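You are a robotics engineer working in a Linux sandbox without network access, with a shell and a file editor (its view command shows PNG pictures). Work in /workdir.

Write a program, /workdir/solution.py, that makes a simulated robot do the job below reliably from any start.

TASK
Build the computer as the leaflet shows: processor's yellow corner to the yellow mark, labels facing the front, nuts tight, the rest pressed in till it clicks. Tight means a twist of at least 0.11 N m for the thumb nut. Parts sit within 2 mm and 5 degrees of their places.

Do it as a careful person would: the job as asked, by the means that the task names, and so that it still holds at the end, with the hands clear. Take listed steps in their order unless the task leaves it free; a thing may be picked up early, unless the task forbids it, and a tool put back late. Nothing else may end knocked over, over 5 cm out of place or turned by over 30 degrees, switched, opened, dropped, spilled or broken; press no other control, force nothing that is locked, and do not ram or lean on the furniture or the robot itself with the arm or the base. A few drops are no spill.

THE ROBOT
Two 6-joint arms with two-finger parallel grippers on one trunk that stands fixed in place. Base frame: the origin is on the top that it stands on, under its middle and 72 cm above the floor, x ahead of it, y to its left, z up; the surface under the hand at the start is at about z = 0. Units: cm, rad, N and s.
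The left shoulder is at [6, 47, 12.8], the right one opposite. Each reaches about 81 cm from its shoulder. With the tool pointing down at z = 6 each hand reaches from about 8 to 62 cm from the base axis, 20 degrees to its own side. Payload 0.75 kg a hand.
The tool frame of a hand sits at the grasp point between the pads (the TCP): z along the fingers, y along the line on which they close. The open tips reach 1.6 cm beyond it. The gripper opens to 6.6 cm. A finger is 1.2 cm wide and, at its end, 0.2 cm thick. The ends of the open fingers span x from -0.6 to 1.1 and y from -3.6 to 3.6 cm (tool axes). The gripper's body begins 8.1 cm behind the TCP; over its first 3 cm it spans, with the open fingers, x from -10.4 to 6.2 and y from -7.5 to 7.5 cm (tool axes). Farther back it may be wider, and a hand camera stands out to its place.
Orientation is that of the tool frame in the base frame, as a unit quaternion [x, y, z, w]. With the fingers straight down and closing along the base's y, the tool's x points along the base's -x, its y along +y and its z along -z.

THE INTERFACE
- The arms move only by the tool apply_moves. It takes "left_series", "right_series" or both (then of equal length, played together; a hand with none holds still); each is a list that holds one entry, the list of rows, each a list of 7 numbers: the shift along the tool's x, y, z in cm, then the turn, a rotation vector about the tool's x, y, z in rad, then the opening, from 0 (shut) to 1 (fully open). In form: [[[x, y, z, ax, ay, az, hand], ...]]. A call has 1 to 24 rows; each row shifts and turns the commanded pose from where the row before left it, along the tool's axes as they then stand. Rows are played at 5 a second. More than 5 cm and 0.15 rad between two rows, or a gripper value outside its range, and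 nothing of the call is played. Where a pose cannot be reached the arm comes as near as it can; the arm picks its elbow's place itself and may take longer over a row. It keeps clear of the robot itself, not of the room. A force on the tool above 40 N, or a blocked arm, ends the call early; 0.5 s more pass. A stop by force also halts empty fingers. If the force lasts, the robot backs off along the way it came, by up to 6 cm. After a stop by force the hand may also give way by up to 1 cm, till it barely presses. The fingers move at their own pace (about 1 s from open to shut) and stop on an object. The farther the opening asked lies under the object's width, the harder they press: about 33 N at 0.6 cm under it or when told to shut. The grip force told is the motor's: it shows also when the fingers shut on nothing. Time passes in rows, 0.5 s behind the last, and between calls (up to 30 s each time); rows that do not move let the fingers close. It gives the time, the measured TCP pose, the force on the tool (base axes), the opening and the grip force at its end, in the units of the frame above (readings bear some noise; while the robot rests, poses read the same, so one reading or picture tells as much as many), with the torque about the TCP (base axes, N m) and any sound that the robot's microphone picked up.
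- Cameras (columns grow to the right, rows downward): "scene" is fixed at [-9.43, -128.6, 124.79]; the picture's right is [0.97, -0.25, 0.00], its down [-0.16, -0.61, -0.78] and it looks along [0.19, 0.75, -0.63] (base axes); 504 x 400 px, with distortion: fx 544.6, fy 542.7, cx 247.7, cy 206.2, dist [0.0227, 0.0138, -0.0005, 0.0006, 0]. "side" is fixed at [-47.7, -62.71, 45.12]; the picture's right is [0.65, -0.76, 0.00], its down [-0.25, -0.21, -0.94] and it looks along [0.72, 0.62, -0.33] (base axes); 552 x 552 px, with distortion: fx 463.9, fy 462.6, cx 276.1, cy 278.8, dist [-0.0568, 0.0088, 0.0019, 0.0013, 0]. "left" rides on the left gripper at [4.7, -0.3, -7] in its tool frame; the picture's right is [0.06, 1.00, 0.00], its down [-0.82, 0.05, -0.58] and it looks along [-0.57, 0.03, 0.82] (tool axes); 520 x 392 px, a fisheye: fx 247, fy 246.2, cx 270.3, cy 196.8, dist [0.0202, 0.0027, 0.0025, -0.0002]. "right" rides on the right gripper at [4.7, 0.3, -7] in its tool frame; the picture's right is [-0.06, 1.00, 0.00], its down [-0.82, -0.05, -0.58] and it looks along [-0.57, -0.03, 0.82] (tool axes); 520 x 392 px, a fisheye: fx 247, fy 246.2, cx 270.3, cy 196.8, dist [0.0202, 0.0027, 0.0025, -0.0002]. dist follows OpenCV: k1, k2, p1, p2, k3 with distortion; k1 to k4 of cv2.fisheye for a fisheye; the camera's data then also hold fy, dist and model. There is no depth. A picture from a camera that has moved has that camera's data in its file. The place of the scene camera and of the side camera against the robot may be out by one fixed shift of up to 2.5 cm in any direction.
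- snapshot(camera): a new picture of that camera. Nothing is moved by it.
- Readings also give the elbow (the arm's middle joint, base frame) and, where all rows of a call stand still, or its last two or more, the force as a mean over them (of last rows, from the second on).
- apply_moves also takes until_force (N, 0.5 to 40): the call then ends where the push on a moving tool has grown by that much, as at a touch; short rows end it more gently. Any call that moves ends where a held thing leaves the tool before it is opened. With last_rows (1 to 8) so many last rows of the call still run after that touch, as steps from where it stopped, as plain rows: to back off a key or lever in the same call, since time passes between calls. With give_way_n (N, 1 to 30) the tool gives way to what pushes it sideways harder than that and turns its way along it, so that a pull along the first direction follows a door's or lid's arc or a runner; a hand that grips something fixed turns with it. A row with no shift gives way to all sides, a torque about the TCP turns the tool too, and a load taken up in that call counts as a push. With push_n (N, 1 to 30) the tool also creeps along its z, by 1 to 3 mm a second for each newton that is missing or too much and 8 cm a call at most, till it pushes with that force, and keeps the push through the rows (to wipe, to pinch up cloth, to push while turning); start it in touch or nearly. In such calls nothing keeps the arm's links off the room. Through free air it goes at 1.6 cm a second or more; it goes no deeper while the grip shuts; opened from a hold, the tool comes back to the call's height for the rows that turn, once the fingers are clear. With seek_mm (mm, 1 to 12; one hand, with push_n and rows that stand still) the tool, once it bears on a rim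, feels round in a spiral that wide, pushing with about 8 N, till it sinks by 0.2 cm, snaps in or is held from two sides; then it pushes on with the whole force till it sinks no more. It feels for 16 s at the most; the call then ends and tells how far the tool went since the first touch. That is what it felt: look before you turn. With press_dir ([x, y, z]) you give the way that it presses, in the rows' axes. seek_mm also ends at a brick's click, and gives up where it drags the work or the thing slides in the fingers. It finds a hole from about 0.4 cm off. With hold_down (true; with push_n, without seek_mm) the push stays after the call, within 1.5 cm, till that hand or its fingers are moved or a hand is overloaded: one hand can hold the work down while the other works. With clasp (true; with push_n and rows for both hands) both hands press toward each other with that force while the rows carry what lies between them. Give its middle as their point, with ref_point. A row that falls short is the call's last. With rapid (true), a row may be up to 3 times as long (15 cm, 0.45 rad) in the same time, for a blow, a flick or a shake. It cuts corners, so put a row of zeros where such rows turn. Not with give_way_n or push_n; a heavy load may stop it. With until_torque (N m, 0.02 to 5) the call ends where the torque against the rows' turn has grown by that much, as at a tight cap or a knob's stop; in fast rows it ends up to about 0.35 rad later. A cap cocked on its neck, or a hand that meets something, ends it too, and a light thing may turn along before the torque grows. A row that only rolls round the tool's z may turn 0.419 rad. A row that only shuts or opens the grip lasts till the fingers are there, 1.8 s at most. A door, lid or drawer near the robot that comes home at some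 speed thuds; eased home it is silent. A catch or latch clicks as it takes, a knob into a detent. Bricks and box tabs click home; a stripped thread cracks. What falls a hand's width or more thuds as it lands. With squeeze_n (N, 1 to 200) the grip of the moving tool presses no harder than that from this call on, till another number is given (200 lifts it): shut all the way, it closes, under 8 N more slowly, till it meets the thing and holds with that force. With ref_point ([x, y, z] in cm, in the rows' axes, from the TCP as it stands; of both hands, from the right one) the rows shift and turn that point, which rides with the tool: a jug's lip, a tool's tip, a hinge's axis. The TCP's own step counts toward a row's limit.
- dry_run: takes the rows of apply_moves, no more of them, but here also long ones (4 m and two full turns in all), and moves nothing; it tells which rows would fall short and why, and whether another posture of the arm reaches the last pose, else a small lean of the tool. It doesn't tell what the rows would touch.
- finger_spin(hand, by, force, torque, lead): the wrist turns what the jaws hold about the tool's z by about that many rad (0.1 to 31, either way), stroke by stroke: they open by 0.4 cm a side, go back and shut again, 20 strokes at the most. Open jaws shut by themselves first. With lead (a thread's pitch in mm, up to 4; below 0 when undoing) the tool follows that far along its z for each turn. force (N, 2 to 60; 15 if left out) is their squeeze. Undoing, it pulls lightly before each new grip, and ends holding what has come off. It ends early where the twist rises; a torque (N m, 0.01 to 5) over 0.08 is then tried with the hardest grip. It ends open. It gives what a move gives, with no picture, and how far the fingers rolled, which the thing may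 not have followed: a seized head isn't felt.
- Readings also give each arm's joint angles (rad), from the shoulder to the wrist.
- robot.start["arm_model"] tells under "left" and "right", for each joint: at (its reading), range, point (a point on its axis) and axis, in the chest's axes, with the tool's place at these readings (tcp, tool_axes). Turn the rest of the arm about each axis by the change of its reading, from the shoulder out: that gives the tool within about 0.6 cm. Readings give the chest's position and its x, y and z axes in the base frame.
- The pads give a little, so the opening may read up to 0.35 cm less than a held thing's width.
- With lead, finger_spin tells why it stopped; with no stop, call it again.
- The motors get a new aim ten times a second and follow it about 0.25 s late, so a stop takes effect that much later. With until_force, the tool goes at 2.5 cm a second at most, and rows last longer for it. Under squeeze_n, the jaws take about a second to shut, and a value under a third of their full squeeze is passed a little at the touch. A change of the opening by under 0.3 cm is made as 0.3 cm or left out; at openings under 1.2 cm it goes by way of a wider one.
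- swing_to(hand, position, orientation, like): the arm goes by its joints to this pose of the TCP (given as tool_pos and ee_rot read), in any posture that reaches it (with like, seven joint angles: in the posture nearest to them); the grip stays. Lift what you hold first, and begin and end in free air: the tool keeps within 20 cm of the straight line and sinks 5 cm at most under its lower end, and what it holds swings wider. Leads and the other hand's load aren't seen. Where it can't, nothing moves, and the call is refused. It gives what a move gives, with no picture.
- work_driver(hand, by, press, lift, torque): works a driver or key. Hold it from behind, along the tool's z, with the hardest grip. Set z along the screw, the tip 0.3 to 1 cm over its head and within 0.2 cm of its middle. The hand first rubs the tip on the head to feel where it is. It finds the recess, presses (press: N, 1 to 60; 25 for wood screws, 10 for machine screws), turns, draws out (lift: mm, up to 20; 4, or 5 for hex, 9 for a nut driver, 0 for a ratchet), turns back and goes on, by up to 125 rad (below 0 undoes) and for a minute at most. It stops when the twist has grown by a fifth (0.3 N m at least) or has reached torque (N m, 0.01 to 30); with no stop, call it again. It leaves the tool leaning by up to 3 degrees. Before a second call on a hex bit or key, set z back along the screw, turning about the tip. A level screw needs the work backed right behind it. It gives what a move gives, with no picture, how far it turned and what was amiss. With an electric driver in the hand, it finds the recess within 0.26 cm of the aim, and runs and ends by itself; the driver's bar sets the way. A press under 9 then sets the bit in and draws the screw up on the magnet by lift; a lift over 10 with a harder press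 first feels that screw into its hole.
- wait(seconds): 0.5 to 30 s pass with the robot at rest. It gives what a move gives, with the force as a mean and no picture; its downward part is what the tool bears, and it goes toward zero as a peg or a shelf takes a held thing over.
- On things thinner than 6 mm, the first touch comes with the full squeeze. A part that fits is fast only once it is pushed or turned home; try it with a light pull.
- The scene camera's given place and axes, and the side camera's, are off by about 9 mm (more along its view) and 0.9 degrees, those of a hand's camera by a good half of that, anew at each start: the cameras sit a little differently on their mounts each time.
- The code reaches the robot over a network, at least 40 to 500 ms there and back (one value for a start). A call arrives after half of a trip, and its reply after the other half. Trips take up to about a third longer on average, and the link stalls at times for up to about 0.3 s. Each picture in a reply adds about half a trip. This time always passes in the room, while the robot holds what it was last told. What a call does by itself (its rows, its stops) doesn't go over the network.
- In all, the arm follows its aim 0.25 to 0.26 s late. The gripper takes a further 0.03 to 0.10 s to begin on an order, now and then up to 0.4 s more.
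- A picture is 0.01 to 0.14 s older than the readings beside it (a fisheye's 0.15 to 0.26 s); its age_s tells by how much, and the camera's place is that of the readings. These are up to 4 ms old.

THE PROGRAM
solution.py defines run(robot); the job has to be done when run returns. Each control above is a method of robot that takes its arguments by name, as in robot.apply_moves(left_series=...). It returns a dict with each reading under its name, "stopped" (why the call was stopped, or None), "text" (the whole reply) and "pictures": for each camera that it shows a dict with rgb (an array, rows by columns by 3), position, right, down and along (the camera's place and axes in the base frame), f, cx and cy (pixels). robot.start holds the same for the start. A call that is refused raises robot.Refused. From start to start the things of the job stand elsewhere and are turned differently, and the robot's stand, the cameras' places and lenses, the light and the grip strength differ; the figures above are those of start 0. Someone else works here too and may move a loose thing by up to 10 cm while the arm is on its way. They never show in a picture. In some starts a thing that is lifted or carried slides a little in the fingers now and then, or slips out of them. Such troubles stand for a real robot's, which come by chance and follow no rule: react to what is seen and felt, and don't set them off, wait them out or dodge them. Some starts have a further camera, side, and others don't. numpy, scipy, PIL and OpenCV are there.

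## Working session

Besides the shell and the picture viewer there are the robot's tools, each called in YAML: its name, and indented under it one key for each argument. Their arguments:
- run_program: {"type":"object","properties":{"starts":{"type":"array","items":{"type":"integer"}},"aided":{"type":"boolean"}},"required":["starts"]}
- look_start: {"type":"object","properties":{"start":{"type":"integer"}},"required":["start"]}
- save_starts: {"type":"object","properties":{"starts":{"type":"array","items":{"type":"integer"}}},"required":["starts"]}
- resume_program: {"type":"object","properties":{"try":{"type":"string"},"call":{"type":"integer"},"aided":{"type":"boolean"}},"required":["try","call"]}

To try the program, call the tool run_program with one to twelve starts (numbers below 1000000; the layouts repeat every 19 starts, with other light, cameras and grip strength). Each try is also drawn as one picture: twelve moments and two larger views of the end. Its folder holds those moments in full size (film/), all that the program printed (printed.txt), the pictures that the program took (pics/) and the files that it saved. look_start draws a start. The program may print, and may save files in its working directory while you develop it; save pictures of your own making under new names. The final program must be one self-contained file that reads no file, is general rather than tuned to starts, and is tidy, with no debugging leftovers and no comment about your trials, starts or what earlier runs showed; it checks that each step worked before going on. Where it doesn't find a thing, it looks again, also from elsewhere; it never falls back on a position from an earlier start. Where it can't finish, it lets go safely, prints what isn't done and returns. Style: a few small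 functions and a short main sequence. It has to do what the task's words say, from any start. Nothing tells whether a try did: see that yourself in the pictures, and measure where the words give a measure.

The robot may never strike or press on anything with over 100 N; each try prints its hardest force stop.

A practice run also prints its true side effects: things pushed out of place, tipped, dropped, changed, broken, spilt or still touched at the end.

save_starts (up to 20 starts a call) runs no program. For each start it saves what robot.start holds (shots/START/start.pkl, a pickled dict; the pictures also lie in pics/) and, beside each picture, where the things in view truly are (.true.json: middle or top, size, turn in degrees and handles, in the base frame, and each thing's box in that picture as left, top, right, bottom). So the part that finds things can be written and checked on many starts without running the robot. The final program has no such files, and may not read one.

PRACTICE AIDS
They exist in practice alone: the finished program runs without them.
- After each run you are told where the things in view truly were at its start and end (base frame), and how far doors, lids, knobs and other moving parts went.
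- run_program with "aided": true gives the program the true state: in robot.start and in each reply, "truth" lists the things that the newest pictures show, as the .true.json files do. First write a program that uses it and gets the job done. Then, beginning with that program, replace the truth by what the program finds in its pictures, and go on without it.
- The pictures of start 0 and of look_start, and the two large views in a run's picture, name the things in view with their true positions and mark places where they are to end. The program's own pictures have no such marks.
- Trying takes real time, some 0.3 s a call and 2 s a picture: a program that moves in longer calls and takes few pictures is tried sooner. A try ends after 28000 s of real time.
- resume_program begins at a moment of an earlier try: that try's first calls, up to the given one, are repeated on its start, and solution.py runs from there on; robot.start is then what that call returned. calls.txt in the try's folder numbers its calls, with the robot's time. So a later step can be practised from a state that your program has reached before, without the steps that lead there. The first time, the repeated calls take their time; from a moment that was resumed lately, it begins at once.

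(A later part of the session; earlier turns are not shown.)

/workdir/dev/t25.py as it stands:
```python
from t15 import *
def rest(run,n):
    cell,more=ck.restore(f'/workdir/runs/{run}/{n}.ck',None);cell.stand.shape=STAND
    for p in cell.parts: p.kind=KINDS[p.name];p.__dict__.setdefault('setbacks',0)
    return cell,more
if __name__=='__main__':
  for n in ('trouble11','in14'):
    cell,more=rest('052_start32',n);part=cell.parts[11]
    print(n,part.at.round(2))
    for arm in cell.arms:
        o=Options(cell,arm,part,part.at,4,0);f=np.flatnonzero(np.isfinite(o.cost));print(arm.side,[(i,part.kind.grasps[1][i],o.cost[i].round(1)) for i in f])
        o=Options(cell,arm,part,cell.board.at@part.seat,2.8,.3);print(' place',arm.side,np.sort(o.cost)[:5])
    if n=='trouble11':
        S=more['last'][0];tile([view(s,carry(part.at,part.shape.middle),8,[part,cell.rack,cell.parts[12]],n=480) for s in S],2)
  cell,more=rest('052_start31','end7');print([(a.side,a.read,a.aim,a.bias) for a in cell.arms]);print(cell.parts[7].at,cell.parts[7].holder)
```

```bash
cd /workdir/src; cat work.py
```

```text
from plan import *

import builtins; mark = lambda cell, tag: builtins.MARK(cell, tag)  # dbg


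# ---------------------------------------------------------------- taking, passing and carrying parts

PAD = TIP - 0.4 * Z


def reach(arm, goal, step=2.5, exact=0.05):
    """Moves the tool straight to a pose, allowing for the error seen in the last pictures; it may touch down a little short of it."""
    goal, bias, heights = goal @ inv(arm.trim), arm.bias, []
    slack = np.clip(30 * arm.scatter(arm.joints)[2] - 0.12, 0, 0.2)
    for attempt in range(7):
        played = arm.line(goal, step)
        (far, angle), within = apart(arm.tool, goal), exact + 0.008 * attempt
        heights.append((arm.tool - goal)[2, 3] - slack)
        if played and far < 2 * within + slack / 2 and angle < 15 * within and np.hypot(*(arm.tool - goal)[:2, 3]) < within:
            return
        if not played or (attempt and min(heights) > 0.08 and sum(heights) > 0.5 and heights[-1] > heights[-2] - 0.1):
            note('    blocked', np.array(heights), (arm.tool - goal)[:3, 3], arm.reply['stopped'])  # dbg
            arm.bias = bias * played
            arm.relax()
            if played and heights[-1] < 0.38:
                return
            raise Trouble(f"the {arm.side} hand was held up")


def press_in(arm, home, most, aside=(0, 0)):
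    """Presses down toward a tool pose, harder and harder, until there is a click or the fingers slip past it.

    It begins by so much aside, and so draws what it touches to the middle.
    """
    force = 0
    while force <= most and not arm.clicked and (height := (arm.tool - home)[2, 3]) > -0.25:
        played = arm.line(shift(*np.multiply(aside, force < 8), height - 0.15) @ home, push=-force * Z)
        note(f"  {force}N {(arm.tool - home)[:3, 3]}", 'CLICK' * arm.clicked, arm.reply['stopped'] or '', end='')  # dbg
        force += 4 * (height - (arm.tool - home)[2, 3] < 0.1) if played else 99
    note('')  # dbg
    arm.relax(4 * arm.clicked)


def hold(arm, part, at, loose):
    part.put(at, loose, 0.04, loose, 0.015, loose / 3, 0.015, holder=arm, pivot=PAD)
    arm.load, part.proofs = part, []


def close_on(arm, part, number, grasp):
    """Shuts the fingers on a part, which centres it between them; tells whether they hold it."""
    width, at = part.kind.grasps[1][number], held_at(part) if part.holder else part.at
    arm.grip(0)
    if not width - 0.5 < arm.width < width + 0.25:
        note('    width', arm.width)  # dbg
        arm.grip(arm.width + 1.2)
        return False
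    hold(arm, part, from_twist(to_twist(inv(arm.tool @ arm.trim) @ at @ grasp) * (1, 0, 1, 0, 1, 0)) @ inv(grasp), 0.15)
    part.grasp = number
    return True


def withdraw(arm):
    """Backs the open fingers off along their length, or upward where that is not possible."""
    tool = arm.tool @ arm.trim
    for goal in (tool @ shift(z=-3.5), shift(z=3.5) @ tool, tool @ shift(z=-2)):
        if np.all(np.isfinite(arm.straight(goal))):
            return reach(arm, goal, 1.2, 1)


def let_go(arm, gap):
    """Opens the fingers by a gap a side and backs off; the part is taken to stay where it is."""
    part, at = arm.load, held_at(arm.load)
    arm.grip(arm.width + 0.15 + 2 * gap)
    arm.load = None
    part.put(at, 0.2, 0.05)
    withdraw(arm)


def ease_out(arm, part):
    """Draws a part up out of its slot, rocking it a little toward the middle of the holder; leaning the other way, it would wedge."""
    slot = carry(held_at(part), Z)
    leans = np.outer(np.radians((3.5, 2, 0.5, 2)), np.r_[0, 0, 0, unit(np.cross(Z, part.mat.at[:3, 3] - slot))])
    poses = [shift(*slot + 0.16 * row * Z) @ from_twist(leans[row % 4]) @ shift(*-slot) @ arm.tool for row in range(14)]
    arm.follow(arm.ik(np.repeat(poses, 2, 0)))


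def straddle(cell, arm, part, aim):
    """Lowers the open fingers around a part; where their tips come close to what it lies on, they feel their way down onto that."""
    def headroom(tool):
        points = hand_points(tool, arm.width)
        return (points[:, 2] - cell.ground([part]).height(points)).min()

    grounded = headroom(aim) < 0.1 and carry(aim, TIP)[2] < 0.9
    reach(arm, aim @ shift(z=-1.2), 1.2, 0.12)
    reach(arm, shift(z=0.25 if grounded else -0.05) @ aim, 1.5, 0.07)
    note('    straddle', round(headroom(aim), 2), (arm.tool @ arm.trim - aim)[:3, 3], end='')  # dbg
    if grounded:
        arm.clicked = False
        press_in(arm, shift(z=-0.2) @ aim @ inv(arm.trim), 4)
        part.put(shift(z=headroom(arm.tool @ arm.trim)) @ part.at, 0.3, 0.05)
    elif part.kind.lands and (arm.tool @ arm.trim - aim)[2, 3] > 0.04:
        reach(arm, shift(z=-0.1) @ aim, 1.5, 0.07)


def pick(cell, arm, part, shots, number, options):
    """Takes a lying part by the numbered grasp and lifts it."""
    grasp, opening = part.kind.grasps[0][number], part.kind.grasps[1][number] + 2 * options.gap[number]
    aim, middle = options.at[number] @ grasp, carry(part.at, part.shape.middle)
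    part.tried.append(number)
    cell.clear_away(cell.other(arm))
    arm.grip(opening)
    cell.go(arm, arm.ik(aim @ shift(z=-3)))
    cell.widen(arm)
    part.put(options.at[number], 0.3, 0.05)
    if refine(cell, shots + cell.shoot(arm), part)[1] < 0.45 or np.linalg.norm(carry(part.at, part.shape.middle) - middle) > 0.6:
        raise Trouble(f"the {part.name} is not where it was")
    part.put(min(part.at @ part.kind.alike, key=lambda at: apart(at @ grasp, aim)[1]), 0.3, 0.05)
    racked = part.mat and part.shape.high[2] > 1 and part.at[2, 2] > 0.8 and part in riders(cell, part.mat, part.mat.at)
    arm.grip(opening)
    straddle(cell, arm, part, part.at @ grasp)
    if not close_on(arm, part, number, grasp):
        withdraw(arm)
        raise Trouble(f"the {part.name} was missed")
    taken = arm.tool @ arm.trim
    if racked:
        ease_out(arm, part)
    arm.line(shift(z=4) @ taken @ inv(arm.trim), 1.0, 0 * Z)
    if (arm.tool @ arm.trim - taken)[2, 3] < 2.6 or (racked and in_place(cell, cell.shoot(arm), part.mat, 15)[0] < 0.4):
        note('    lifted', (arm.tool @ arm.trim - taken)[:3, 3])  # dbg
        arm.line(taken @ inv(arm.trim), 0.5, 0 * Z)
        let_go(arm, options.gap[number])
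        raise Trouble(f"the {part.name} is stuck")
    part.tried.pop()
    measure_held(cell, part, [arm], keep=True)


def search_hand(cell, shots, part):
    """Tries where a part may have slid to between the pads."""
    evidence, tool = [Evidence(shot, staged(shot, known(cell, [part]))) for shot in shots], part.holder.tool @ part.holder.trim
    slides = [tool @ shift(*PAD + RANDOM.normal(size=3) * (0.5, 0, 0.5)) @ turn(1, RANDOM.normal() * 12) @ shift(*-PAD) @ part.at for _ in range(300)]
    off = to_twist(shift(*-PAD) @ inv(tool) @ match(evidence, part.shape, np.array(slides), 0.2, 0.04)[0] @ inv(part.at) @ shift(*PAD))
    return shift(*PAD) @ from_twist(off * (1, 0, 1, 0, 1, 0)) @ shift(*-PAD) @ part.at


def measure_held(cell, part, arms, keep=False):
    """Measures how a part sits in the hand, also by the pictures kept of it unless it has slid since; gives the new ones."""
    arm, shots = part.holder, cell.shoot(*arms)
    if arm.width < part.kind.grasps[1][part.grasp] - 0.5:
        raise Trouble(f"the {part.name} has slipped out")

    def test(reaches):
        return hits([outline for outline in measure(cell, part.proofs + shots, part, reaches) if outline.shot in shots], part)

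    found, at = test((7, 4, 3, 2)), part.at
    for search in (False, True):
        if found.mean() < 0.6:
            steady = dict(vars(part))
            hold(arm, part, search_hand(cell, shots, part) if search else at, 0.4)
            slid = test((12, 7, 4, 3, 2))
            slid.sum() >= 1.25 * found.sum() + 12 and note('    slid?', search, found.sum(), len(found), slid.sum(), len(slid), to_twist(inv(at) @ part.at))  # dbg
            if slid.sum() < 1.25 * found.sum() + 12:
                vars(part).update(steady)
                slid = test((3, 2))
            found = slid
    part.proofs += shots * keep
    (keep or found.mean() < .6) and note('    held', found.sum(), len(found), carry(inv(part.at), TIP), to_twist(inv(part.at) @ inv(part.kind.grasps[0][part.grasp]))[3:] * 57)  # dbg
    if found.mean() < 0.25 and len(found) > 60:
        raise Trouble(f"the {part.name} is not seen in the hand")
    return shots


def watch(cell, part, shunned=()):
    """Takes the free hand to where its camera tells most of a held part."""
    arm, watcher, foot = part.holder, cell.other(part.holder), held_at(part)[None, :3, 3]
    choices = np.concatenate([cell.viewpoints(watcher, foot, near, near + 8, cell.figure(arm) + list(shunned), 30, 15) for near in (13, 21, 29)])
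    cell.go(watcher, telling(cell, watcher, part, choices, insight(cell, arm, None, part)))
    cell.widen(watcher)


def inspect(cell, part):
    """Measures a held part afresh, over the bare table."""
    arm = part.holder
    cell.clear_away(cell.other(arm))
    cell.go(arm, arm.ik(shift(z=4) @ resting(cell, part) @ inv(part.at)))
    watch(cell, part)
    hold(arm, part, part.at, 0.3)
    measure_held(cell, part, cell.arms, keep=True)
    cell.clear_away(cell.other(arm))


def hand_over(cell, part, number):
    """Passes the held part to the other hand, which takes it by the numbered grasp."""
    giver, taker = part.holder, cell.other(part.holder)
    grasp, width = (column[number] for column in part.kind.grasps[:2])
    at = meeting(cell, part, giver, inv(part.at), grasp)
    if at is None:
        raise Trouble(f"no place to pass the {part.name} on")
    cell.clear_away(taker)
    cell.go(giver, giver.ik(at @ inv(part.at)))
    taker.grip(width + 2.4)
    cell.go(taker, taker.ik(held_at(part) @ grasp @ shift(z=-5)))
    for back, gap, exact in ((2.2, 1.2, 0.15), (0, 0.7, 0.1)):
        measure_held(cell, part, cell.arms)
        taker.grip(width + 2 * gap)
        reach(taker, held_at(part) @ grasp @ shift(z=-back), 1.2, exact)
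    if not close_on(taker, part, number, grasp):
        withdraw(taker)
        raise Trouble(f"the {part.name} was missed in passing it on")
    giver.load = None
    giver.grip(giver.width + 1.4)
    withdraw(giver)
    measure_held(cell, part, cell.arms, keep=True)


def set_down(cell, part, at, gap):
    """Stands the held part on the table."""
    arm, tool = part.holder, at @ inv(part.at)
    cell.go(arm, arm.ik(shift(z=2.5) @ tool))
    reach(arm, shift(z=0.7) @ tool, 1.2, 0.2)
    arm.line(tool, 0.4, -2 * Z)
    let_go(arm, gap)
    part.grasp = part.grasp if at[2, 2] > 0.96 else None


# ---------------------------------------------------------------- fitting parts

def check_hold(part, planned):
    """Makes sure that a part sits in the hand about as by the planned grasp."""
    slide, angle = apart(planned @ shift(*TIP), inv(part.at) @ shift(*TIP))
    if slide > 0.8 or angle > 11:
        raise Trouble(f"the {part.name} has slid in the fingers")


def line_up(cell, part, seat, planned):
    """Brings a held part right over its seat (in the board's frame), watched by both cameras."""
    arm, over = part.holder, lambda height: shift(z=part.kind.entry + height) @ cell.board.at @ seat @ inv(part.at)
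    cell.go(arm, arm.ik(over(1.6)))
    watch(cell, part, cell.figure(arm, arm.ik(over(-part.kind.entry))))
    for attempt in range(6):
        shots = measure_held(cell, part, cell.arms)
        if not attempt and find_again(cell, shots, cell.board):
            raise Trouble("the board has been moved")
        check_hold(part, planned)
        off = to_twist(inv(over(0.35) @ part.at) @ held_at(part))
        if attempt and np.hypot(*off[:2]) < 0.05 + 0.01 * attempt and np.linalg.norm(off[3:]) < 0.015 + 0.002 * attempt:
            break
        reach(arm, over(0.35), 1.0)
    note('  lined', attempt, off[:3], np.degrees(off[3:]).round(1))  # dbg


def insert(cell, part, seat):
    """Lowers a lined-up part into its socket and pushes it as far as the hold allows; takes it back if it stands on the rim."""
    arm, entry = part.holder, part.kind.entry
    arm.clicked, home = False, cell.board.at @ seat @ inv(arm.trim @ part.at)
    for attempt in range(4):
        if attempt:
            reach(arm, shift(z=entry + 0.35) @ home @ arm.trim, 1.0)
        arm.line(shift(z=max(entry - 0.4, 0)) @ home, 0.5, 0 * Z)
        note('    entered', (arm.tool - home)[:3, 3], end='')  # dbg
        if arm.clicked or np.hypot(*(arm.tool - home)[:2, 3]) < part.kind.funnel + 0.02 * attempt:
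            break
    press_in(arm, home, part.kind.push)
    if arm.clicked or entry < 0.5:
        return
    if part.kind.push > 12:
        measure_held(cell, part, cell.arms)
    off = to_twist(inv(cell.board.at @ seat) @ held_at(part))
    part.kind.push > 12 and note('    after', off * (1, 1, 1, 57, 57, 57))  # dbg
    if off[2] > entry - 0.17 or (part.shape is MEMORY and off[2] > 0.25 and (abs(off[0]) > 0.13 or off[2] > 0.38 + 0.03 * part.attempts)):
        reach(arm, shift(z=1.5) @ arm.tool @ arm.trim, 1.0, 1)
        raise Trouble(f"the {part.name} did not go in")


def deliver(cell, part, shots):
    """Takes a part to its seat and fastens it, or takes it one leg nearer; tells whether it is fast."""
    plan, final = next_leg(cell, part)
    note(part.name, ''.join(arm.side[0] for arm, _ in plan.chain), round(plan.cost, 1), 'tilt', round(np.degrees(np.arccos(min(plan.steepness, 1)))), '' if final else 'relay')  # dbg
    planned = part.grasps[0][plan.chain[-1][1]]
    if not part.holder:
        pick(cell, plan.chain[0][0], part, shots, plan.chain[0][1], plan.pick)
    for _, number in plan.chain[1:]:
        hand_over(cell, part, number)
    check_hold(part, planned)
    if not final:
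        set_down(cell, part, plan.goal, plan.gap)
        return False
    seat = inv(cell.board.at) @ plan.goal
    line_up(cell, part, seat, planned)
    mark(cell, 'over')  # dbg
    arm, part.presses = part.holder, 0
    insert(cell, part, seat)
    let_go(arm, plan.gap)
    mark(cell, 'let')  # dbg
    return (arm.clicked and part.kind.presser is not None) or (part.kind.stands and fasten(cell, part))


def hover(cell, part, tools, width, rise):
    """Takes the better placed hand, open, to just above the best of some tool poses (part's frame); gives the arm and that pose."""
    poses = (seating(cell, part) @ part.kind.alike)[:, None] @ tools
    poses = shift(z=np.clip(offset(cell, part)[1], 0, part.kind.entry)) @ poses[poses[..., 2, 2] < -0.85]
    costs = [access(cell, arm, cell.board.at @ poses, np.full(len(poses), width), cell.ground([part]), rise)[0] + 10 * poses[:, 2, 2] for arm in cell.arms]
    side, number = np.unravel_index(np.argmin(costs), np.shape(costs))
    if not np.isfinite(costs[side][number]):
        raise Trouble(f"no way to get at the {part.name}")
    arm = cell.arms[side]
    cell.clear_away(cell.other(arm))
    cell.go(arm, arm.ik(shift(z=rise) @ cell.board.at @ poses[number]))
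    cell.widen(arm)
    shots = cell.shoot(arm)
    measure(cell, shots, None, (8, 5, 3, 2))
    if find_again(cell, shots, cell.board):
        raise Trouble("the board has been moved")
    return arm, cell.board.at @ poses[number]


def press_home(cell, part):
    """Presses a part that lies in its socket with two fingertips; tells whether it clicked."""
    spot, axis, spread = part.kind.presser
    arm, aim = hover(cell, part, pose(np.roll(np.eye(3), axis - 1, 0), spot + 0.4 * Z) @ SWIVELS @ shift(*-TIP), spread, 2.8)
    aside = (carry(part.at, spot) - carry(cell.board.at @ seating(cell, part), spot))[:2]
    arm.grip(spread)
    reach(arm, shift(*aside) @ aim, 1.0, 0.1)
    arm.clicked, part.presses = False, part.presses + 1
    arm.line(shift(z=-0.4) @ arm.tool, 0.5, 0 * Z)
    press_in(arm, shift(z=part.seat[2, 3] + spot[2] - carry(aim, TIP)[2]) @ aim @ inv(arm.trim), 32, aside)
    withdraw(arm)
    return arm.clicked


STROKE, FREE_TURN = 2.85, 33                    # rad: the wrist's roll to either side, and how far a nut turns well short of its seat
NUT_GRIP, NUT_OFFSET, NUT_CLEAR = 3.15, 0.28, 3.1   # cm: the tips' height on a nut, its distance from the roll axis in a firm grip, the opening


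def take_nut(arm, aim, squeeze):
    """Winds the open hand back and grips the head of a nut anew."""
    arm.grip(NUT_CLEAR)
    arm.roll(-STROKE)
    for attempt in range(2):
        off = (arm.tool - aim)[:3, 3]
        if attempt or np.hypot(*off[:2]) > 0.16 or abs(off[2]) > 0.35:
            reach(arm, aim, 1.0, 0.09)
        arm.grip(0, squeeze_n=squeeze)
        if 1.55 < arm.width < 2.0 and abs((arm.tool - aim)[2, 3]) < 0.5:
            return
        arm.grip(NUT_CLEAR)
    raise Trouble("the thumb nut was missed")


def run_down(arm, part, head):
    """Turns a nut by one stroke: quickly, or near its seat slowly and in a firm grip. Tells whether it met the seat."""
    near = part.turned > FREE_TURN
    take_nut(arm, head @ shift(x=-0.15 if near else -0.1), 200 if near else 22)
    arm.line(shift(z=-0.06) @ arm.tool, push=-2 * Z)
    if near:
        free = all(arm.roll(angle, 0.135, 2, until_torque=0.06) and arm.twist() < 0.12 for angle in (0, STROKE))
    else:
        free = arm.roll(STROKE, until_torque=0.06)
    part.turned += arm.read[5] + STROKE
    note(f"    {part.turned:.1f}{'' if free else '*'} {arm.width:.2f} {arm.tool[2, 3] - head[2, 3]:.2f}", end='')  # dbg
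    if arm.width < 1.5:
        raise Trouble("the thumb nut slipped from the fingers")
    arm.relax()
    return not free


def twist_tight(arm):
    """Turns a seated nut on slowly, till the fingers slip on it; gives the twist (N m) that it took, less the wrist's friction."""
    twists = []
    for _ in range(9):
        arm.roll(arm.aim[5] + 0.08, 0.03, 2)
        twists.append(arm.twist() - 0.035)
    note('    twists', np.array(twists), arm.width)  # dbg
    return np.sort(twists)[-3:].mean()


def tighten(cell, part):
    """Takes a nut that stands on its stud from straight above and turns it, stroke by stroke; tells whether it is tight."""
    arm, aim = hover(cell, part, shift(z=NUT_GRIP) @ np.array([turn(1, 0), turn(1, 3)]) @ DOWN @ shift(z=-TIP[2]), 1.77, 1.9)
    aim, travel, arm.trim = aim @ inv(arm.trim), aim[2, 3] - part.seat[2, 3] - NUT_GRIP - TIP[2], np.eye(4)
    aim = aim @ turn(2, np.degrees(arm.offset.value[5] - STROKE - arm.ik(aim)[5]))
    arm.grip(NUT_CLEAR)
    arm.roll(-STROKE)
    reach(arm, shift(z=1.4) @ aim, 1.0, 0.14)
    note('    lean', np.degrees(np.arccos(-aim[2, 2])).round(1), 'j3', arm.ik(aim)[2].round(2))  # dbg
    seated, firm = False, 0
    try:
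        for _ in range(20):
            head = shift(z=-min(0.0105 * part.turned, travel)) @ aim
            if not seated:
                seated = run_down(arm, part, head)
                continue
            take_nut(arm, head @ shift(x=-NUT_OFFSET), 200)
            twist = twist_tight(arm)
            if arm.width < 1.5:
                raise Trouble("the thumb nut slipped from the fingers")
            seated, firm = twist > 0.06, firm + (twist > 0.125)
            if firm == 2:
                break
        part.turned *= seated
        return seated and firm > 0
    finally:
        arm.grip(NUT_CLEAR, squeeze_n=200)
        withdraw(arm)


def fasten(cell, part):
    """Presses or screws home a part that lies loose at its seat; tells whether that was done."""
    return tighten(cell, part) if part.shape is NUT else part.kind.presser and press_home(cell, part)


def seating(cell, part):
    """The seat of a part in the board's frame, turned as the part lies."""
    return min(part.seat @ part.kind.alike, key=lambda seat: apart(cell.board.at @ seat, part.at)[1])


def offset(cell, part):
    """How a lying part is off its seat: sideways and upward (cm) and in angle (degrees)."""
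    off = inv(cell.board.at @ seating(cell, part)) @ part.at
    return np.hypot(*off[:2, 3]), off[2, 3], np.degrees(np.arccos(min(off[2, 2], 1))) if part.kind.alike is ROUND else apart(off, np.eye(4))[1]


def advance(cell, part):
    """Takes the next step with a part, by where it is; tells whether it is built in."""
    if part.holder:
        inspect(cell, part)
        return deliver(cell, part, None)
    if part.turned:
        return tighten(cell, part)
    shots = pinpoint(cell, part)
    if part.shape is BEEPER and not part.presses:
        tell_ends(cell, part, shots)
    aside, up, angle = offset(cell, part)
    if aside < 3: note('  seen', np.array([aside, up, angle]))  # dbg
    if part.kind.play:
        return np.all(np.less((aside, up, angle), part.kind.play)) or deliver(cell, part, shots)
    if part.presses > 1 and part.kind.presser and np.all(np.less((aside, up, angle), (0.2, 0.15, 5))):
        return True
    jammed = part.presses > 1 and up > 0.2 and part.shape is not COIN
    fits = aside < (0.7 if part.shape is COIN else 0.35) and up < part.kind.entry + 0.2 and angle < (10 if part.kind.stands else 4)
    return fasten(cell, part) if fits and not jammed else deliver(cell, part, shots)


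def recover(cell):
    """Notes what has been lost from the hands, and backs them off from what they are close to."""
    for arm in cell.arms:
        part = arm.load
        if part and (arm.lost or arm.width < part.kind.grasps[1][part.grasp] - 0.5):
            part.put(shift(*held_at(part)[:2, 3]), 1)
            arm.load = None
        arm.lost = False
        if cell.room(arm, arm.joints[None], cell.ground()) < 1:
            with contextlib.suppress(Trouble):
                reach(arm, shift(z=2) @ arm.tool @ arm.trim, 1.0, 1) if arm.load else withdraw(arm)


def build(cell, step):
    """Builds in the parts of one step, which from then on count as pieces of the board. One that cannot be taken waits for the others."""
    while step:
        part = step[0]
        part.attempts += 1
        builtins.CUR[0] = cell.parts.index(part)  # dbg
        if part.attempts > 14:
            raise Trouble(f"the {part.name} could not be built in")
        try:
            if part.holder and part.attempts % 4 == 0 and part.kind.stands:
                set_down(cell, part, resting(cell, part), 0.5)
            if advance(cell, part):
                at = seating(cell, step.pop(0))
                cell.board.shape, part.base = Shape(*cell.board.shape.solids, *[solid.moved(at) for solid in part.shape.solids]), None
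                mark(cell, 'in')  # dbg
        except (Trouble, ValueError) as trouble:
            print(f"{part.name}: trying again, as {trouble}")
            isinstance(trouble, ValueError) and __import__('traceback').print_exc(limit=-4, file=__import__('sys').stdout)  # dbg
            note(f"!! {trouble}", [(arm.reply['stopped'] or '')[:70] for arm in cell.arms]); mark(cell, 'trouble')  # dbg
            recover(cell)
            if not part.holder and part not in riders(cell, cell.board, cell.board.at):
                step.append(step.pop(0))


def retire(cell):
    """Empties both hands and takes them out of the way."""
    for arm in cell.arms:
        with contextlib.suppress(Trouble):
            if arm.load:
                set_down(cell, arm.load, resting(cell, arm.load), 0.5)
            cell.clear_away(arm)
            cell.widen(arm)


# ---------------------------------------------------------------- the job

def run(robot):
    cell = Cell(robot)
    try:
        survey(cell)
        for step in cell.steps:
            build(cell, step)
        print("All parts are built in.")
    except (Trouble, robot.Refused) as trouble:
        print(f"Stopping, as {trouble}. Not built in: {', '.join(part.name for step in cell.steps for part in step)}.")
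    retire(cell)
```

```bash
cd /workdir/src; cat parts.py finder.py; cat ../dev/t41.py
```

```text
from space import *


# ---------------------------------------------------------------- the parts and the ways to hold them

ROUND = pose(rot(2, np.radians(np.arange(0, 360, 15))))
SQUARE, TWOFOLD, KEYED = ROUND[::6], ROUND[::12], ROUND[:1]
SWIVELS = np.concatenate([pose(rot(1, np.radians(np.arange(0, 360, 10)))) @ flip for flip in TWOFOLD])


class Kind:
    """A sort of part.

    alike: the turns under which it is the same. entry: how far above its seat it meets its socket.
    presser: the point and the spread (along x or y) of two fingertips that press it home.
    grips: the point between the pads, the closing axis, the width, how far the tips pass that point, a cost,
    and perhaps the range of the fingers' slope against the part's z.
    push: how hard (N) it is pushed while held. funnel: how far aside it may meet its socket.
    lands: the tips must come down on its rim. play: how far aside, up and turned it may lie if it does not click.
    """

    def __init__(self, name, shape, alike, entry, presser, *grips, push=32, funnel=0.14, lands=False, play=None):
        self.name, self.shape, self.alike, self.entry, self.presser, self.grips = name, shape, alike, entry, presser, grips
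        self.push, self.funnel, self.lands, self.play, size = push, funnel, lands, play, shape.high - shape.low
        self.stands = size[:2].min() > 0.4 * size[2]

    def grasps(self):
        """Tool poses in the part's frame, with their widths and costs."""
        out, points = [], np.r_[self.shape.frame_points(0.5), self.shape.skin[0]]
        for spot, axis, width, depth, cost, *slopes in self.grips:
            tools = pose(np.roll(np.eye(3), axis - 1, 0), spot) @ SWIVELS @ shift(*(depth * Z - TIP))
            free = outside(hand_shapes(np.eye(4), width + 0.2), carry(inv(tools), points)).min(1) > 0
            free &= tools[:, 2, 2] == tools[:, 2, 2].clip(*slopes or (-2, 2))
            out += [(tool, width, cost) for tool in tools[free]]
        return [np.array(column) for column in zip(*out)]


KINDS = {kind.name: kind for kind in (
    Kind("beeper", BEEPER, ROUND, 0.45, ((0, 0, 1.2), 0, 0), ((0, 0, 0.85), 0, 1.2, 0.3, 0), ((0, 0, 0.8), 0, 1.2, 0.1, 1), push=12, funnel=0.25),
    Kind("coin cell", COIN, ROUND, 0.3, ((0, 0, 0.31), 0, 0.8), ((0, 0, 0.15), 0, 2.0, 0.2, 0, -2, -0.93), push=-1, funnel=0.08),
    Kind("processor", PROCESSOR, KEYED, 0.2, None, *[((0, 0, 0.26), axis, 2.92, 0.04, 0, -2, -0.93) for axis in (0, 1)],
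         *[((0, 0, 0.05), axis, 3.75, 0, 2, 0.6, 0.8) for axis in (0, 1)],
         push=4, funnel=0.2, lands=True, play=(0.16, 0.12, 3)),
    Kind("heat sink", SINK, TWOFOLD, 1.1, None, ((0, 0, 2.6), 0, 5.62, 0.7, 0), push=4, play=(0.22, 0.3, 4.5)),
    Kind("thumb nut", NUT, ROUND, 0.87, None, ((0, 0, 3.3), 0, 1.77, 0.5, 0), ((0, 0, 3.3), 0, 1.77, 0.2, 0.7), push=8),
    Kind("fan", FAN, SQUARE, 0.4, ((0, 0, 1.5), 0, 0.6), ((0, 0, 0.95), 0, 4.96, 0.4, 0), ((0, 0, 0.7), 0, 4.96, 0.3, 1, 0.6, 0.9), funnel=0.2),
    Kind("memory stick", MEMORY, KEYED, 1.4, ((0, 0, 3.42), 1, 5),
         *[((0, y, 2.9), 0, 0.57, 0.55, abs(y)) for y in (0, -4, 4)], *[((0, y, 1.7), 2, 3.42, 0.2, 3) for y in (-2, 2)]),
    Kind("network card", NETWORK, KEYED, 0.8, ((0.65, 0, 5.58), 0, 2.5),
         *[((x, 0, z), 1, 0.16, 0.8, cost) for x, z, cost in ((0.3, 4.7, 0), (-1, 4.7, 1.5), (-2.6, 4.7, 3), (-2.6, 3.2, 3), (-2.6, 1.7, 3))],
         *[((x, 0, 2.82), 2, 5.58, depth, cost) for x in (1.5, -0.2) for depth, cost in ((0.75, 2), (0.45, 3))],
         *[((-2.3, 0, 3.18), 2, 4.86, depth, cost) for depth, cost in ((0.6, 2.5), (0.3, 3.5))],
         *[((3.5, 0.95, z), 0, 0.09, 0.5, 2) for z in (3.5, 5.4)]),
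    Kind("graphics card", GRAPHICS, KEYED, 0.8, ((1.2, 0, 6.42), 0, 5),
         *[((x, 0.71, 5.2), 1, 1.58, 1.0, abs(x - 0.6)) for x in (0.6, -4.5)], ((-0.5, 0.8, 3.78), 2, 4.8, 0.3, 3), ((-4, 0, 3.6), 2, 5.64, 0.6, 5)),
    Kind("drive", DRIVE, KEYED, 2.25, ((0, 0, 10), 1, 4), *[((0, y, z), 0, 0.7, 1.1, abs(y)) for y, z in ((0, 8.7), (-2.3, 5), (2.3, 5))]))}


class Part(Body):
    """A part, its seat on the board, and where a holder offers it."""

    def __init__(self, name, seat, mat=None, home=None):
        super().__init__(name, KINDS[name].shape)
        self.kind, self.seat, self.mat, self.home = KINDS[name], shift(*seat), mat, home
        self.grasp, self.proofs, self.tried = None, [], []
        self.attempts = self.presses = self.turned = 0

    @property
    def grasps(self):
        """The ways to hold it, with the one in use as it truly is."""
        tools, widths, costs = self.kind.grasps
        used = (np.arange(len(tools)) == self.grasp) & (self.holder is not None)
        return np.where(used[:, None, None], inv(self.at), tools), widths, costs

    def dislikes(self):
        """A cost for each grasp that is like one by which the part was to be taken before."""
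        tools = self.kind.grasps[0]
        return sum(1.5 * np.exp(-((tools - tools[number]) ** 2).sum((1, 2))) for number in self.tried)


def leaflet_steps(tray, rack):
    """The parts that each step of the leaflet builds in."""
    return [[Part("beeper", (-8.0, 9.73, PCB)), Part("coin cell", (-6.59, 12.74, PCB + 0.1), tray, shift(-7.6, 1.7, 1.3))],
            [Part("processor", (1.8, 0.7, PCB + 0.35), tray, shift(-7.5, 6.5, 1.3) @ turn(2, 80))],
            [Part("heat sink", (1.8, 0.7, PCB + 0.72))],
            [Part("thumb nut", (*STUDS[i], PCB + 1.33), tray, shift(-1.5, y, 0.6)) for i, y in ((0, -2), (3, 1.5), (1, 5), (2, 8.5))],
            [Part("fan", (1.8, 0.7, PCB + 3.74))],
            [Part("memory stick", (x, 1.11, PCB + 0.12), rack, shift(0, y, 0.6) @ turn(2, 90)) for x, y in ((-5.6, -7.25), (-7.8, -2.75))],
            [Part("network card", (5.78, 13.74, PCB + 0.33), rack, shift(0, 1.75, 0.6)),
             Part("graphics card", (2.0, 9.84, PCB + 0.33), rack, shift(0, 6.7, 0.6))],
            [Part("drive", (x, -11.0, PCB - 0.46), tray, shift(home, -6, 0.6)) for x, home in ((4, 7.1), (-4, 2.5))]]
from survey import *


# ---------------------------------------------------------------- finding the leaflet, the holders and the parts

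SHEET = Shape(LEAFLET.solids[0])


def adopt(evidence, body):
    for view in evidence:
        view.add([(body.shape, body.at)])


def find_leaflet(cell, evidence):
    x, y, yaw = np.mgrid[15:27:1.5, -20:21:1.5, -0.2:0.21:0.1].reshape(3, -1)
    views = [(view, 40) for view in evidence]
    at = climb(views, SHEET, cell.board.at @ pose(rot(2, yaw), np.c_[x, y, 0 * x]), 0.7, (0.005, 0.005, 0.03))
    cell.leaflet.put(level(at), 2, 2, 0.05, 0.002, 0.002, 0.05)
    fit([view.shot for view in evidence], known(cell), [cell.leaflet], [cell.leaflet.error], (12, 8, 4), lambda body: 10)
    adopt(evidence, cell.leaflet)


def guess_holder(cell, evidence, holder, point):
    """How well a holder, with the parts that it should offer, fits about a point, and its pose there."""
    full = Shape(*holder.shape.solids, *[s.moved(part.home) for part in cell.parts if part.mat is holder for s in part.shape.solids])
    views = seeing(evidence, point, 5)
    x, y, yaw = np.mgrid[-6:6.1:1.5, -6:6.1:1.5, 0:6.28:0.17].reshape(3, -1)
    at = climb(views, full, pose(rot(2, yaw), np.c_[x, y, 0 * x] + point * (1, 1, 0)), 0.7, (0.005, 0.005, 0.06))
    total, area = support(views, full, at[None])
    return total[0] / (area[0] + 50), level(at)


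def find_holders(cell, evidence):
    """Finds the two holders by their mats, and which is which by what stands on them; tells whether both are there."""
    holders, points = (cell.tray, cell.rack), seeds(evidence, TRAY, cell.ground([cell.haze]), 3)
    pairs = itertools.product(*[[guess_holder(cell, evidence, holder, point) for point in points] for holder in holders])
    pairs = [(a, b) for a, b in pairs if min(a[0], b[0]) > 1 and apart(a[1], b[1])[0] > 20]
    for holder, (_, at) in zip(holders, max(pairs, key=lambda pair: pair[0][0] + pair[1][0], default=())):
        holder.put(at, 1, 1, 0.02, 0.001, 0.001, 0.1)
        fit([view.shot for view in evidence], known(cell), [holder], [holder.error], (10, 6, 4), lambda body: 8)
    return bool(pairs)


def judge(cell, evidence, part, at, score):
    """Fits a part's edges from a guessed pose; gives how convincing that is (above 0 if at all), and the pose."""
    middle = carry(at, part.shape.middle)
    part.put(at, 0.5, 0.1, pivot=middle)
    views = seeing(evidence, middle, 5)
    found = hits(fit([view.shot for view, _ in views], known(cell), [part], [part.error], (7, 4, 3)))
    at, part.base = part.at, None
    return (found.sum() - 0.55 * len(found) - 4) * np.sqrt(score) if score > 0 else -1, at


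def find_near(cell, evidence, part, at):
    poses = jiggled(part.shape, np.tile(at, (30, 1, 1)), 0.3, 0.05)
    return judge(cell, evidence, part, *match(evidence, part.shape, poses, 0.25, 0.05))


def find_anywhere(cell, evidence, part, points=None):
    """Tries the likeliest places, with the part flat on one of its sides and also leaning."""
    ground, size = cell.ground([cell.haze, part]), np.linalg.norm(part.shape.high - part.shape.low)
    lies = np.concatenate([CUBE, KEYED.repeat(12, 0)])
    found = [match(evidence, part.shape, scattered(part.shape, point, ground, lies), size / 10, (tilt, tilt, 0.3), ground)
             for point in points or seeds(evidence, part.shape, ground, 4 if size > 4 else 9) for tilt in (0, 0.2)]
    return max((judge(cell, evidence, part, *f) for f in found if f[1] > 0), key=lambda f: f[0], default=(-1, None))


def find_parts(cell, evidence, parts):
    """Looks for the parts on their holders and then anywhere, large ones first; gives those not found."""
    parts = sorted(parts, key=lambda part: -np.prod(part.shape.high - part.shape.low))
    for at_home in (True, False):
        for part in parts:
            if part.base is None and (part.mat or not at_home):
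                merit, at = find_near(cell, evidence, part, part.mat.at @ part.home) if at_home else find_anywhere(cell, evidence, part)
                if merit > 0:
                    part.put(at, 0.3, 0.05)
                    adopt(evidence, part)
    return [part for part in parts if part.base is None]


def survey(cell):
    """Calibrates both arms and finds everything on the table."""
    cell.haze.put(np.eye(4), 1)
    furnish(cell, shift(29, 1))
    near, wide = [], []
    for attempt in range(3):
        for arm in cell.arms[::-1]:
            cell.clear_away(cell.other(arm))
            near += [] if attempt else board_shots(cell, arm, near)
            wide += table_shots(cell, arm, half_table(arm), 7)
        cell.leaflet.base = None
        evidence = [Evidence(shot, staged(shot, known(cell))) for shot in wide]
        find_leaflet(cell, evidence)
        if find_holders(cell, evidence):
            calibrate(cell, near + wide, [cell.board, cell.tray, cell.rack])
            cell.haze.base = None
            return find_parts(cell, [Evidence(shot, staged(shot, known(cell))) for shot in wide], cell.parts)
    raise Trouble("the parts holders were not found")


# ---------------------------------------------------------------- measuring a part from close by

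def insight(cell, arm, q, part):
    """What a picture from q (None: from here) would tell of a part's pose, as an information matrix."""
    shot = Shot(arm.side, {one.side: Stance(one, q if one is arm else None) for one in cell.arms})
    slopes = Outline(shot, part, staged(shot, known(cell)), 3).slopes(carry(part.place(shot)[0], part.shape.middle))
    slopes[:, 3:] /= np.linalg.norm(part.shape.high - part.shape.low) / 2
    return slopes.T @ slopes / 400


def telling(cell, arm, part, choices, have):
    """That one of the poses from which a picture adds most to what is known of a part's pose."""
    gains = np.array([insight(cell, arm, q, part) for q in choices]).reshape(-1, 6, 6)
    merits = np.linalg.slogdet(np.eye(6) + have + gains)[1] + RANDOM.normal(size=len(gains)) * 0.15
    return cell.reachable(arm, choices, merits - 0.25 * np.abs(choices - arm.joints).max(1))


def close_shots(cell, part):
    """Two pictures of a lying part from different sides, taken by the nearer arm."""
    middle, near = carry(part.at, part.shape.middle), 12 + 0.5 * (part.shape.high - part.shape.low).max()
    arm = min(cell.arms, key=lambda arm: np.linalg.norm(arm.root - middle))
    cell.free_hand(arm)
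    choices = cell.viewpoints(arm, middle[None], near, near + 8, [], 50, 35)
    first = cell.look_from(arm, telling(cell, arm, part, choices, 0))
    return [first, cell.look_from(arm, telling(cell, arm, part, choices, 3 * insight(cell, arm, None, part)))]


def settle(cell, part):
    """Readies a lying part for measuring; a round one that nearly stands is taken to stand, on the table or mat if it nearly does."""
    at, middle, height, lean = part.at, carry(part.at, part.shape.middle), 0.2, 0.08
    if part.kind.alike is ROUND and (abs(at[2, 2]) if part.shape is COIN else at[2, 2]) > 0.96:
        at, lean, floor = shift(*middle - part.shape.middle), 0.015, cell.ground([part]).height(middle)
        if floor < 0.7 and abs(at[2, 3] - floor) < 0.45:
            at, height = shift(*at[:2, 3], floor), 0.03
    part.put(at, 0.3, 0.3, height, lean, lean, 0.08, pivot=middle)


def riders(cell, carrier, at):
    """The loose parts that lie on the board or a holder, when that is at a pose."""
    return [part for part in cell.parts if part.base is not None and not part.holder
            and np.all(np.abs(carry(inv(at) @ part.at, part.shape.middle)[:2]) < carrier.shape.high[:2])]


def take_along(cell, carrier, before, but=None):
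    for part in riders(cell, carrier, before):
        if part is not but:
            part.put(carrier.at @ inv(before) @ part.at, 0.3, 0.05)


def measure(cell, shots, part, reaches):
    """Fits a part (if any) to close shots, and the board or holder next to it, which may have slid; gives the outlines."""
    spot = part.place(shots[-1])[0] if part else cell.board.at
    near = {body: body.at for body in (cell.board, cell.tray, cell.rack) if np.linalg.norm((spot - body.at)[:2, 3]) < 19}
    for body, at in near.items():
        body.put(at, 0.2, 0.2, 1e-3, 1e-4, 1e-4, 0.01)
    marks, fingers = [body for body in (part, *near) if body], cell.fingers.get(part and part.holder, [])
    outlines = fit(shots, known(cell), marks + fingers, [body.error for body in marks] + stance_errors(shots),
                   reaches, lambda body: 2.5 if body is part else 5)
    for body, at in near.items():
        take_along(cell, body, at, part)
    for arm in cell.arms:
        arm.trim = from_twist(shots[-1].stances[arm.side].error.value)
    cell.last = shots, outlines  # dbg
    return outlines


def refine(cell, shots, part):
    """Fits a lying part to close shots; gives the share of its edges that they show there, all of them and the last."""
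    settle(cell, part)
    outlines = measure(cell, shots, part, (8, 5, 3, 2))
    found = hits([outline for outline in outlines if outline.shot is shots[-1]], part)
    note('    refined', [f"{hits([o], part).sum()}/{len(hits([o], part))}" for o in outlines if o.body is part])  # dbg
    return hits(outlines, part).mean(), found.mean() if len(found) > 12 else hits(outlines, part).mean() - 0.1


def in_place(cell, shots, carrier, least=80):
    """The share and the number of the edge points of the board or a holder that the shots show where they were, if enough are in view."""
    found = hits(fit(shots, known(cell), [carrier], stance_errors(shots), (6, 3), lambda body: 6))
    note('    carrier', carrier.name, len(found), found.mean().round(2))  # dbg
    return 1 if len(found) < least else found.mean(), found.sum()


def find_again(cell, shots, carrier):
    """Finds the board or a holder anew if the shots show that it has left its place; tells whether it has."""
    share, count = in_place(cell, shots, carrier)
    if share > 0.4:
        return False
    before, load = carrier.at, riders(cell, carrier, carrier.at)
    full = Shape(*carrier.shape.solids, *[solid.moved(inv(before) @ part.at) for part in load for solid in part.shape.solids])
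    views = seeing([Evidence(shot, staged(shot, known(cell, load + [carrier]))) for shot in shots], before[:3, 3] + 3 * Z, 5)
    x, y, yaw = np.mgrid[-10.5:11:1.5, -10.5:11:1.5, -0.45:0.5:0.15].reshape(3, -1)
    carrier.put(level(climb(views, full, before @ pose(rot(2, yaw), np.c_[x, y, 0 * x]), 0.7, (0.005, 0.005, 0.06))), 1, 1, 1e-3, 1e-4, 1e-4, 0.1)
    again = hits(fit(shots, known(cell, load), [carrier], [carrier.error], (10, 6, 4, 3), lambda body: 8))
    note('    moved', to_twist(inv(before) @ carrier.at), again.mean().round(2))  # dbg
    if again.sum() < max(count, 0.5 * len(again), 60):
        carrier.put(before, 1)
    take_along(cell, carrier, before)
    return share < 0.3 or apart(before, carrier.at)[0] > 0.5


def search_again(cell, part):
    """Looks for a part around its last place, and then all over the table."""
    last, part.base = None if part.base is None else part.at[:3, 3], None
    for attempt in range(3):
        shots = []
        for arm in cell.arms:
            region = half_table(arm)
            if last is not None and attempt == 0:
                region = region[np.linalg.norm((region - last)[:, :2], axis=1) < 14]
            if len(region) > 6:
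                cell.free_hand(arm)
                shots += table_shots(cell, arm, region, 3 + len(region) // 50, 21, 29)
        for carrier in (cell.board, cell.tray, cell.rack) if shots else ():
            find_again(cell, shots, carrier)
        if shots and not find_parts(cell, [Evidence(shot, staged(shot, known(cell))) for shot in shots], [part]):
            return
    raise Trouble(f"the {part.name} was not found")


def dot_contrast(shot, at):
    """How much lighter than its rim the middle of the beeper's top is in a shot, if the beeper is at this pose."""
    points = np.r_[ROUND[::3, :3, 0] * 0.08, ROUND[::2, :3, 0] * 0.36] + BEEPER.high * Z
    tones = tone(cv2.remap(shot.rgb, shot.lens.project(carry(inv(shot.camera()[0]) @ at, points[None])), None, cv2.INTER_LINEAR))[0, :, 0]
    return tones[:8].max() - np.median(tones[8:])


def tell_ends(cell, part, shots):
    """Tells the beeper's top from its foot by the light dot on it, looking at each end that can be seen."""
    flips, arm = (np.eye(4), shift(z=BEEPER.high[2]) @ DOWN), shots[0].stances[shots[0].side].arm
    contrasts = []
    for flip in flips:
        facing = lambda cameras: unit(carry(inv(part.at @ flip), cameras[..., :3, 3]))[..., 2]
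        if (part.at @ flip)[2, 2] > -0.5 and all(facing(shot.camera()[0]) < 0.6 for shot in shots):
            choices = cell.viewpoints(arm, part.at[None, :3, 3], 12, 17, None, 400)
            shots = shots + [cell.look_from(arm, cell.reachable(arm, choices, facing(arm.fk(choices) @ arm.mount)))]
            refine(cell, shots, part)
        contrasts.append(max([dot_contrast(shot, part.at @ flip) for shot in shots if facing(shot.camera()[0]) > 0.45], default=0.3))
    note('    dot', np.array(contrasts), part.at[:3, 2])  # dbg
    part.put(part.at @ flips[np.argmax(contrasts)], 0.3, 0.05)


def pinpoint(cell, part):
    """Measures where a part lies, searching for it if it is not where it was; gives the shots."""
    for _ in range(3):
        if part.base is not None:
            shots, at = close_shots(cell, part), part.at
            if part.grasp is not None and refine(cell, shots, part)[0] > 0.55:
                return shots
            evidence = [Evidence(shot, staged(shot, known(cell, [part]))) for shot in shots]
            middle = carry(at, part.shape.middle)
            tries = [find_near(cell, evidence, part, at), find_anywhere(cell, evidence, part, [middle])]
            if part.kind.alike is ROUND:
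                merit, standing = find_near(cell, evidence, part, shift(*middle - part.shape.middle))
                tries.append((1.25 * merit, standing))
            merit, best = max(tries, key=lambda found: found[0])
            part.put(best if merit > 0 else at, 0.3, 0.05)
            note('    merits', [round(t[0]) for t in tries])  # dbg
            if merit > 0 and refine(cell, shots, part)[1] > 0.45:
                return shots
        search_again(cell, part)
    raise Trouble(f"the {part.name} could not be made out")
from t25 import *
def sink_off(run,n):
    cell,more=rest(run,n);shots=more['last'][0];sink=cell.parts[3]
    S=cell.board.shape.solids;nb=len(BOARD.solids);ns=len(SINK.solids)
    i=[j for j in range(nb,len(S)) if abs(np.ptp(S[j].points[:,2])-2.62)<.01 and np.ptp(S[j].points[:,0])>5][0]-1
    cell.board.shape=Shape(*S[:i],*S[i+ns:])
    sink.put(cell.board.at@sink.seat,.2,.2,.05,.004,.004,.03,pivot=carry(cell.board.at,sink.seat[:3,3]))
    cell.board.put(cell.board.at,0.2,0.2,1e-3,1e-4,1e-4,0.01)
    o=fit(shots,known(cell),[sink,cell.board],[sink.error,cell.board.error]+stance_errors(shots),(6,4,3,2),lambda b:2.5 if b is sink else 5)
    v=to_twist(inv(cell.board.at@sink.seat)@sink.at);f=hits(o,sink)
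    return f"({v[0]:5.2f},{v[1]:5.2f},{v[2]:5.2f},{np.degrees(v[5]):4.1f}) {f.sum()}/{len(f)}"
for run in sys.argv[1:]:
    try: print(run,*[n+' '+sink_off(run,n) for n in ('in3','over7','over8')])
    except Exception as e: print(run,repr(e))
```

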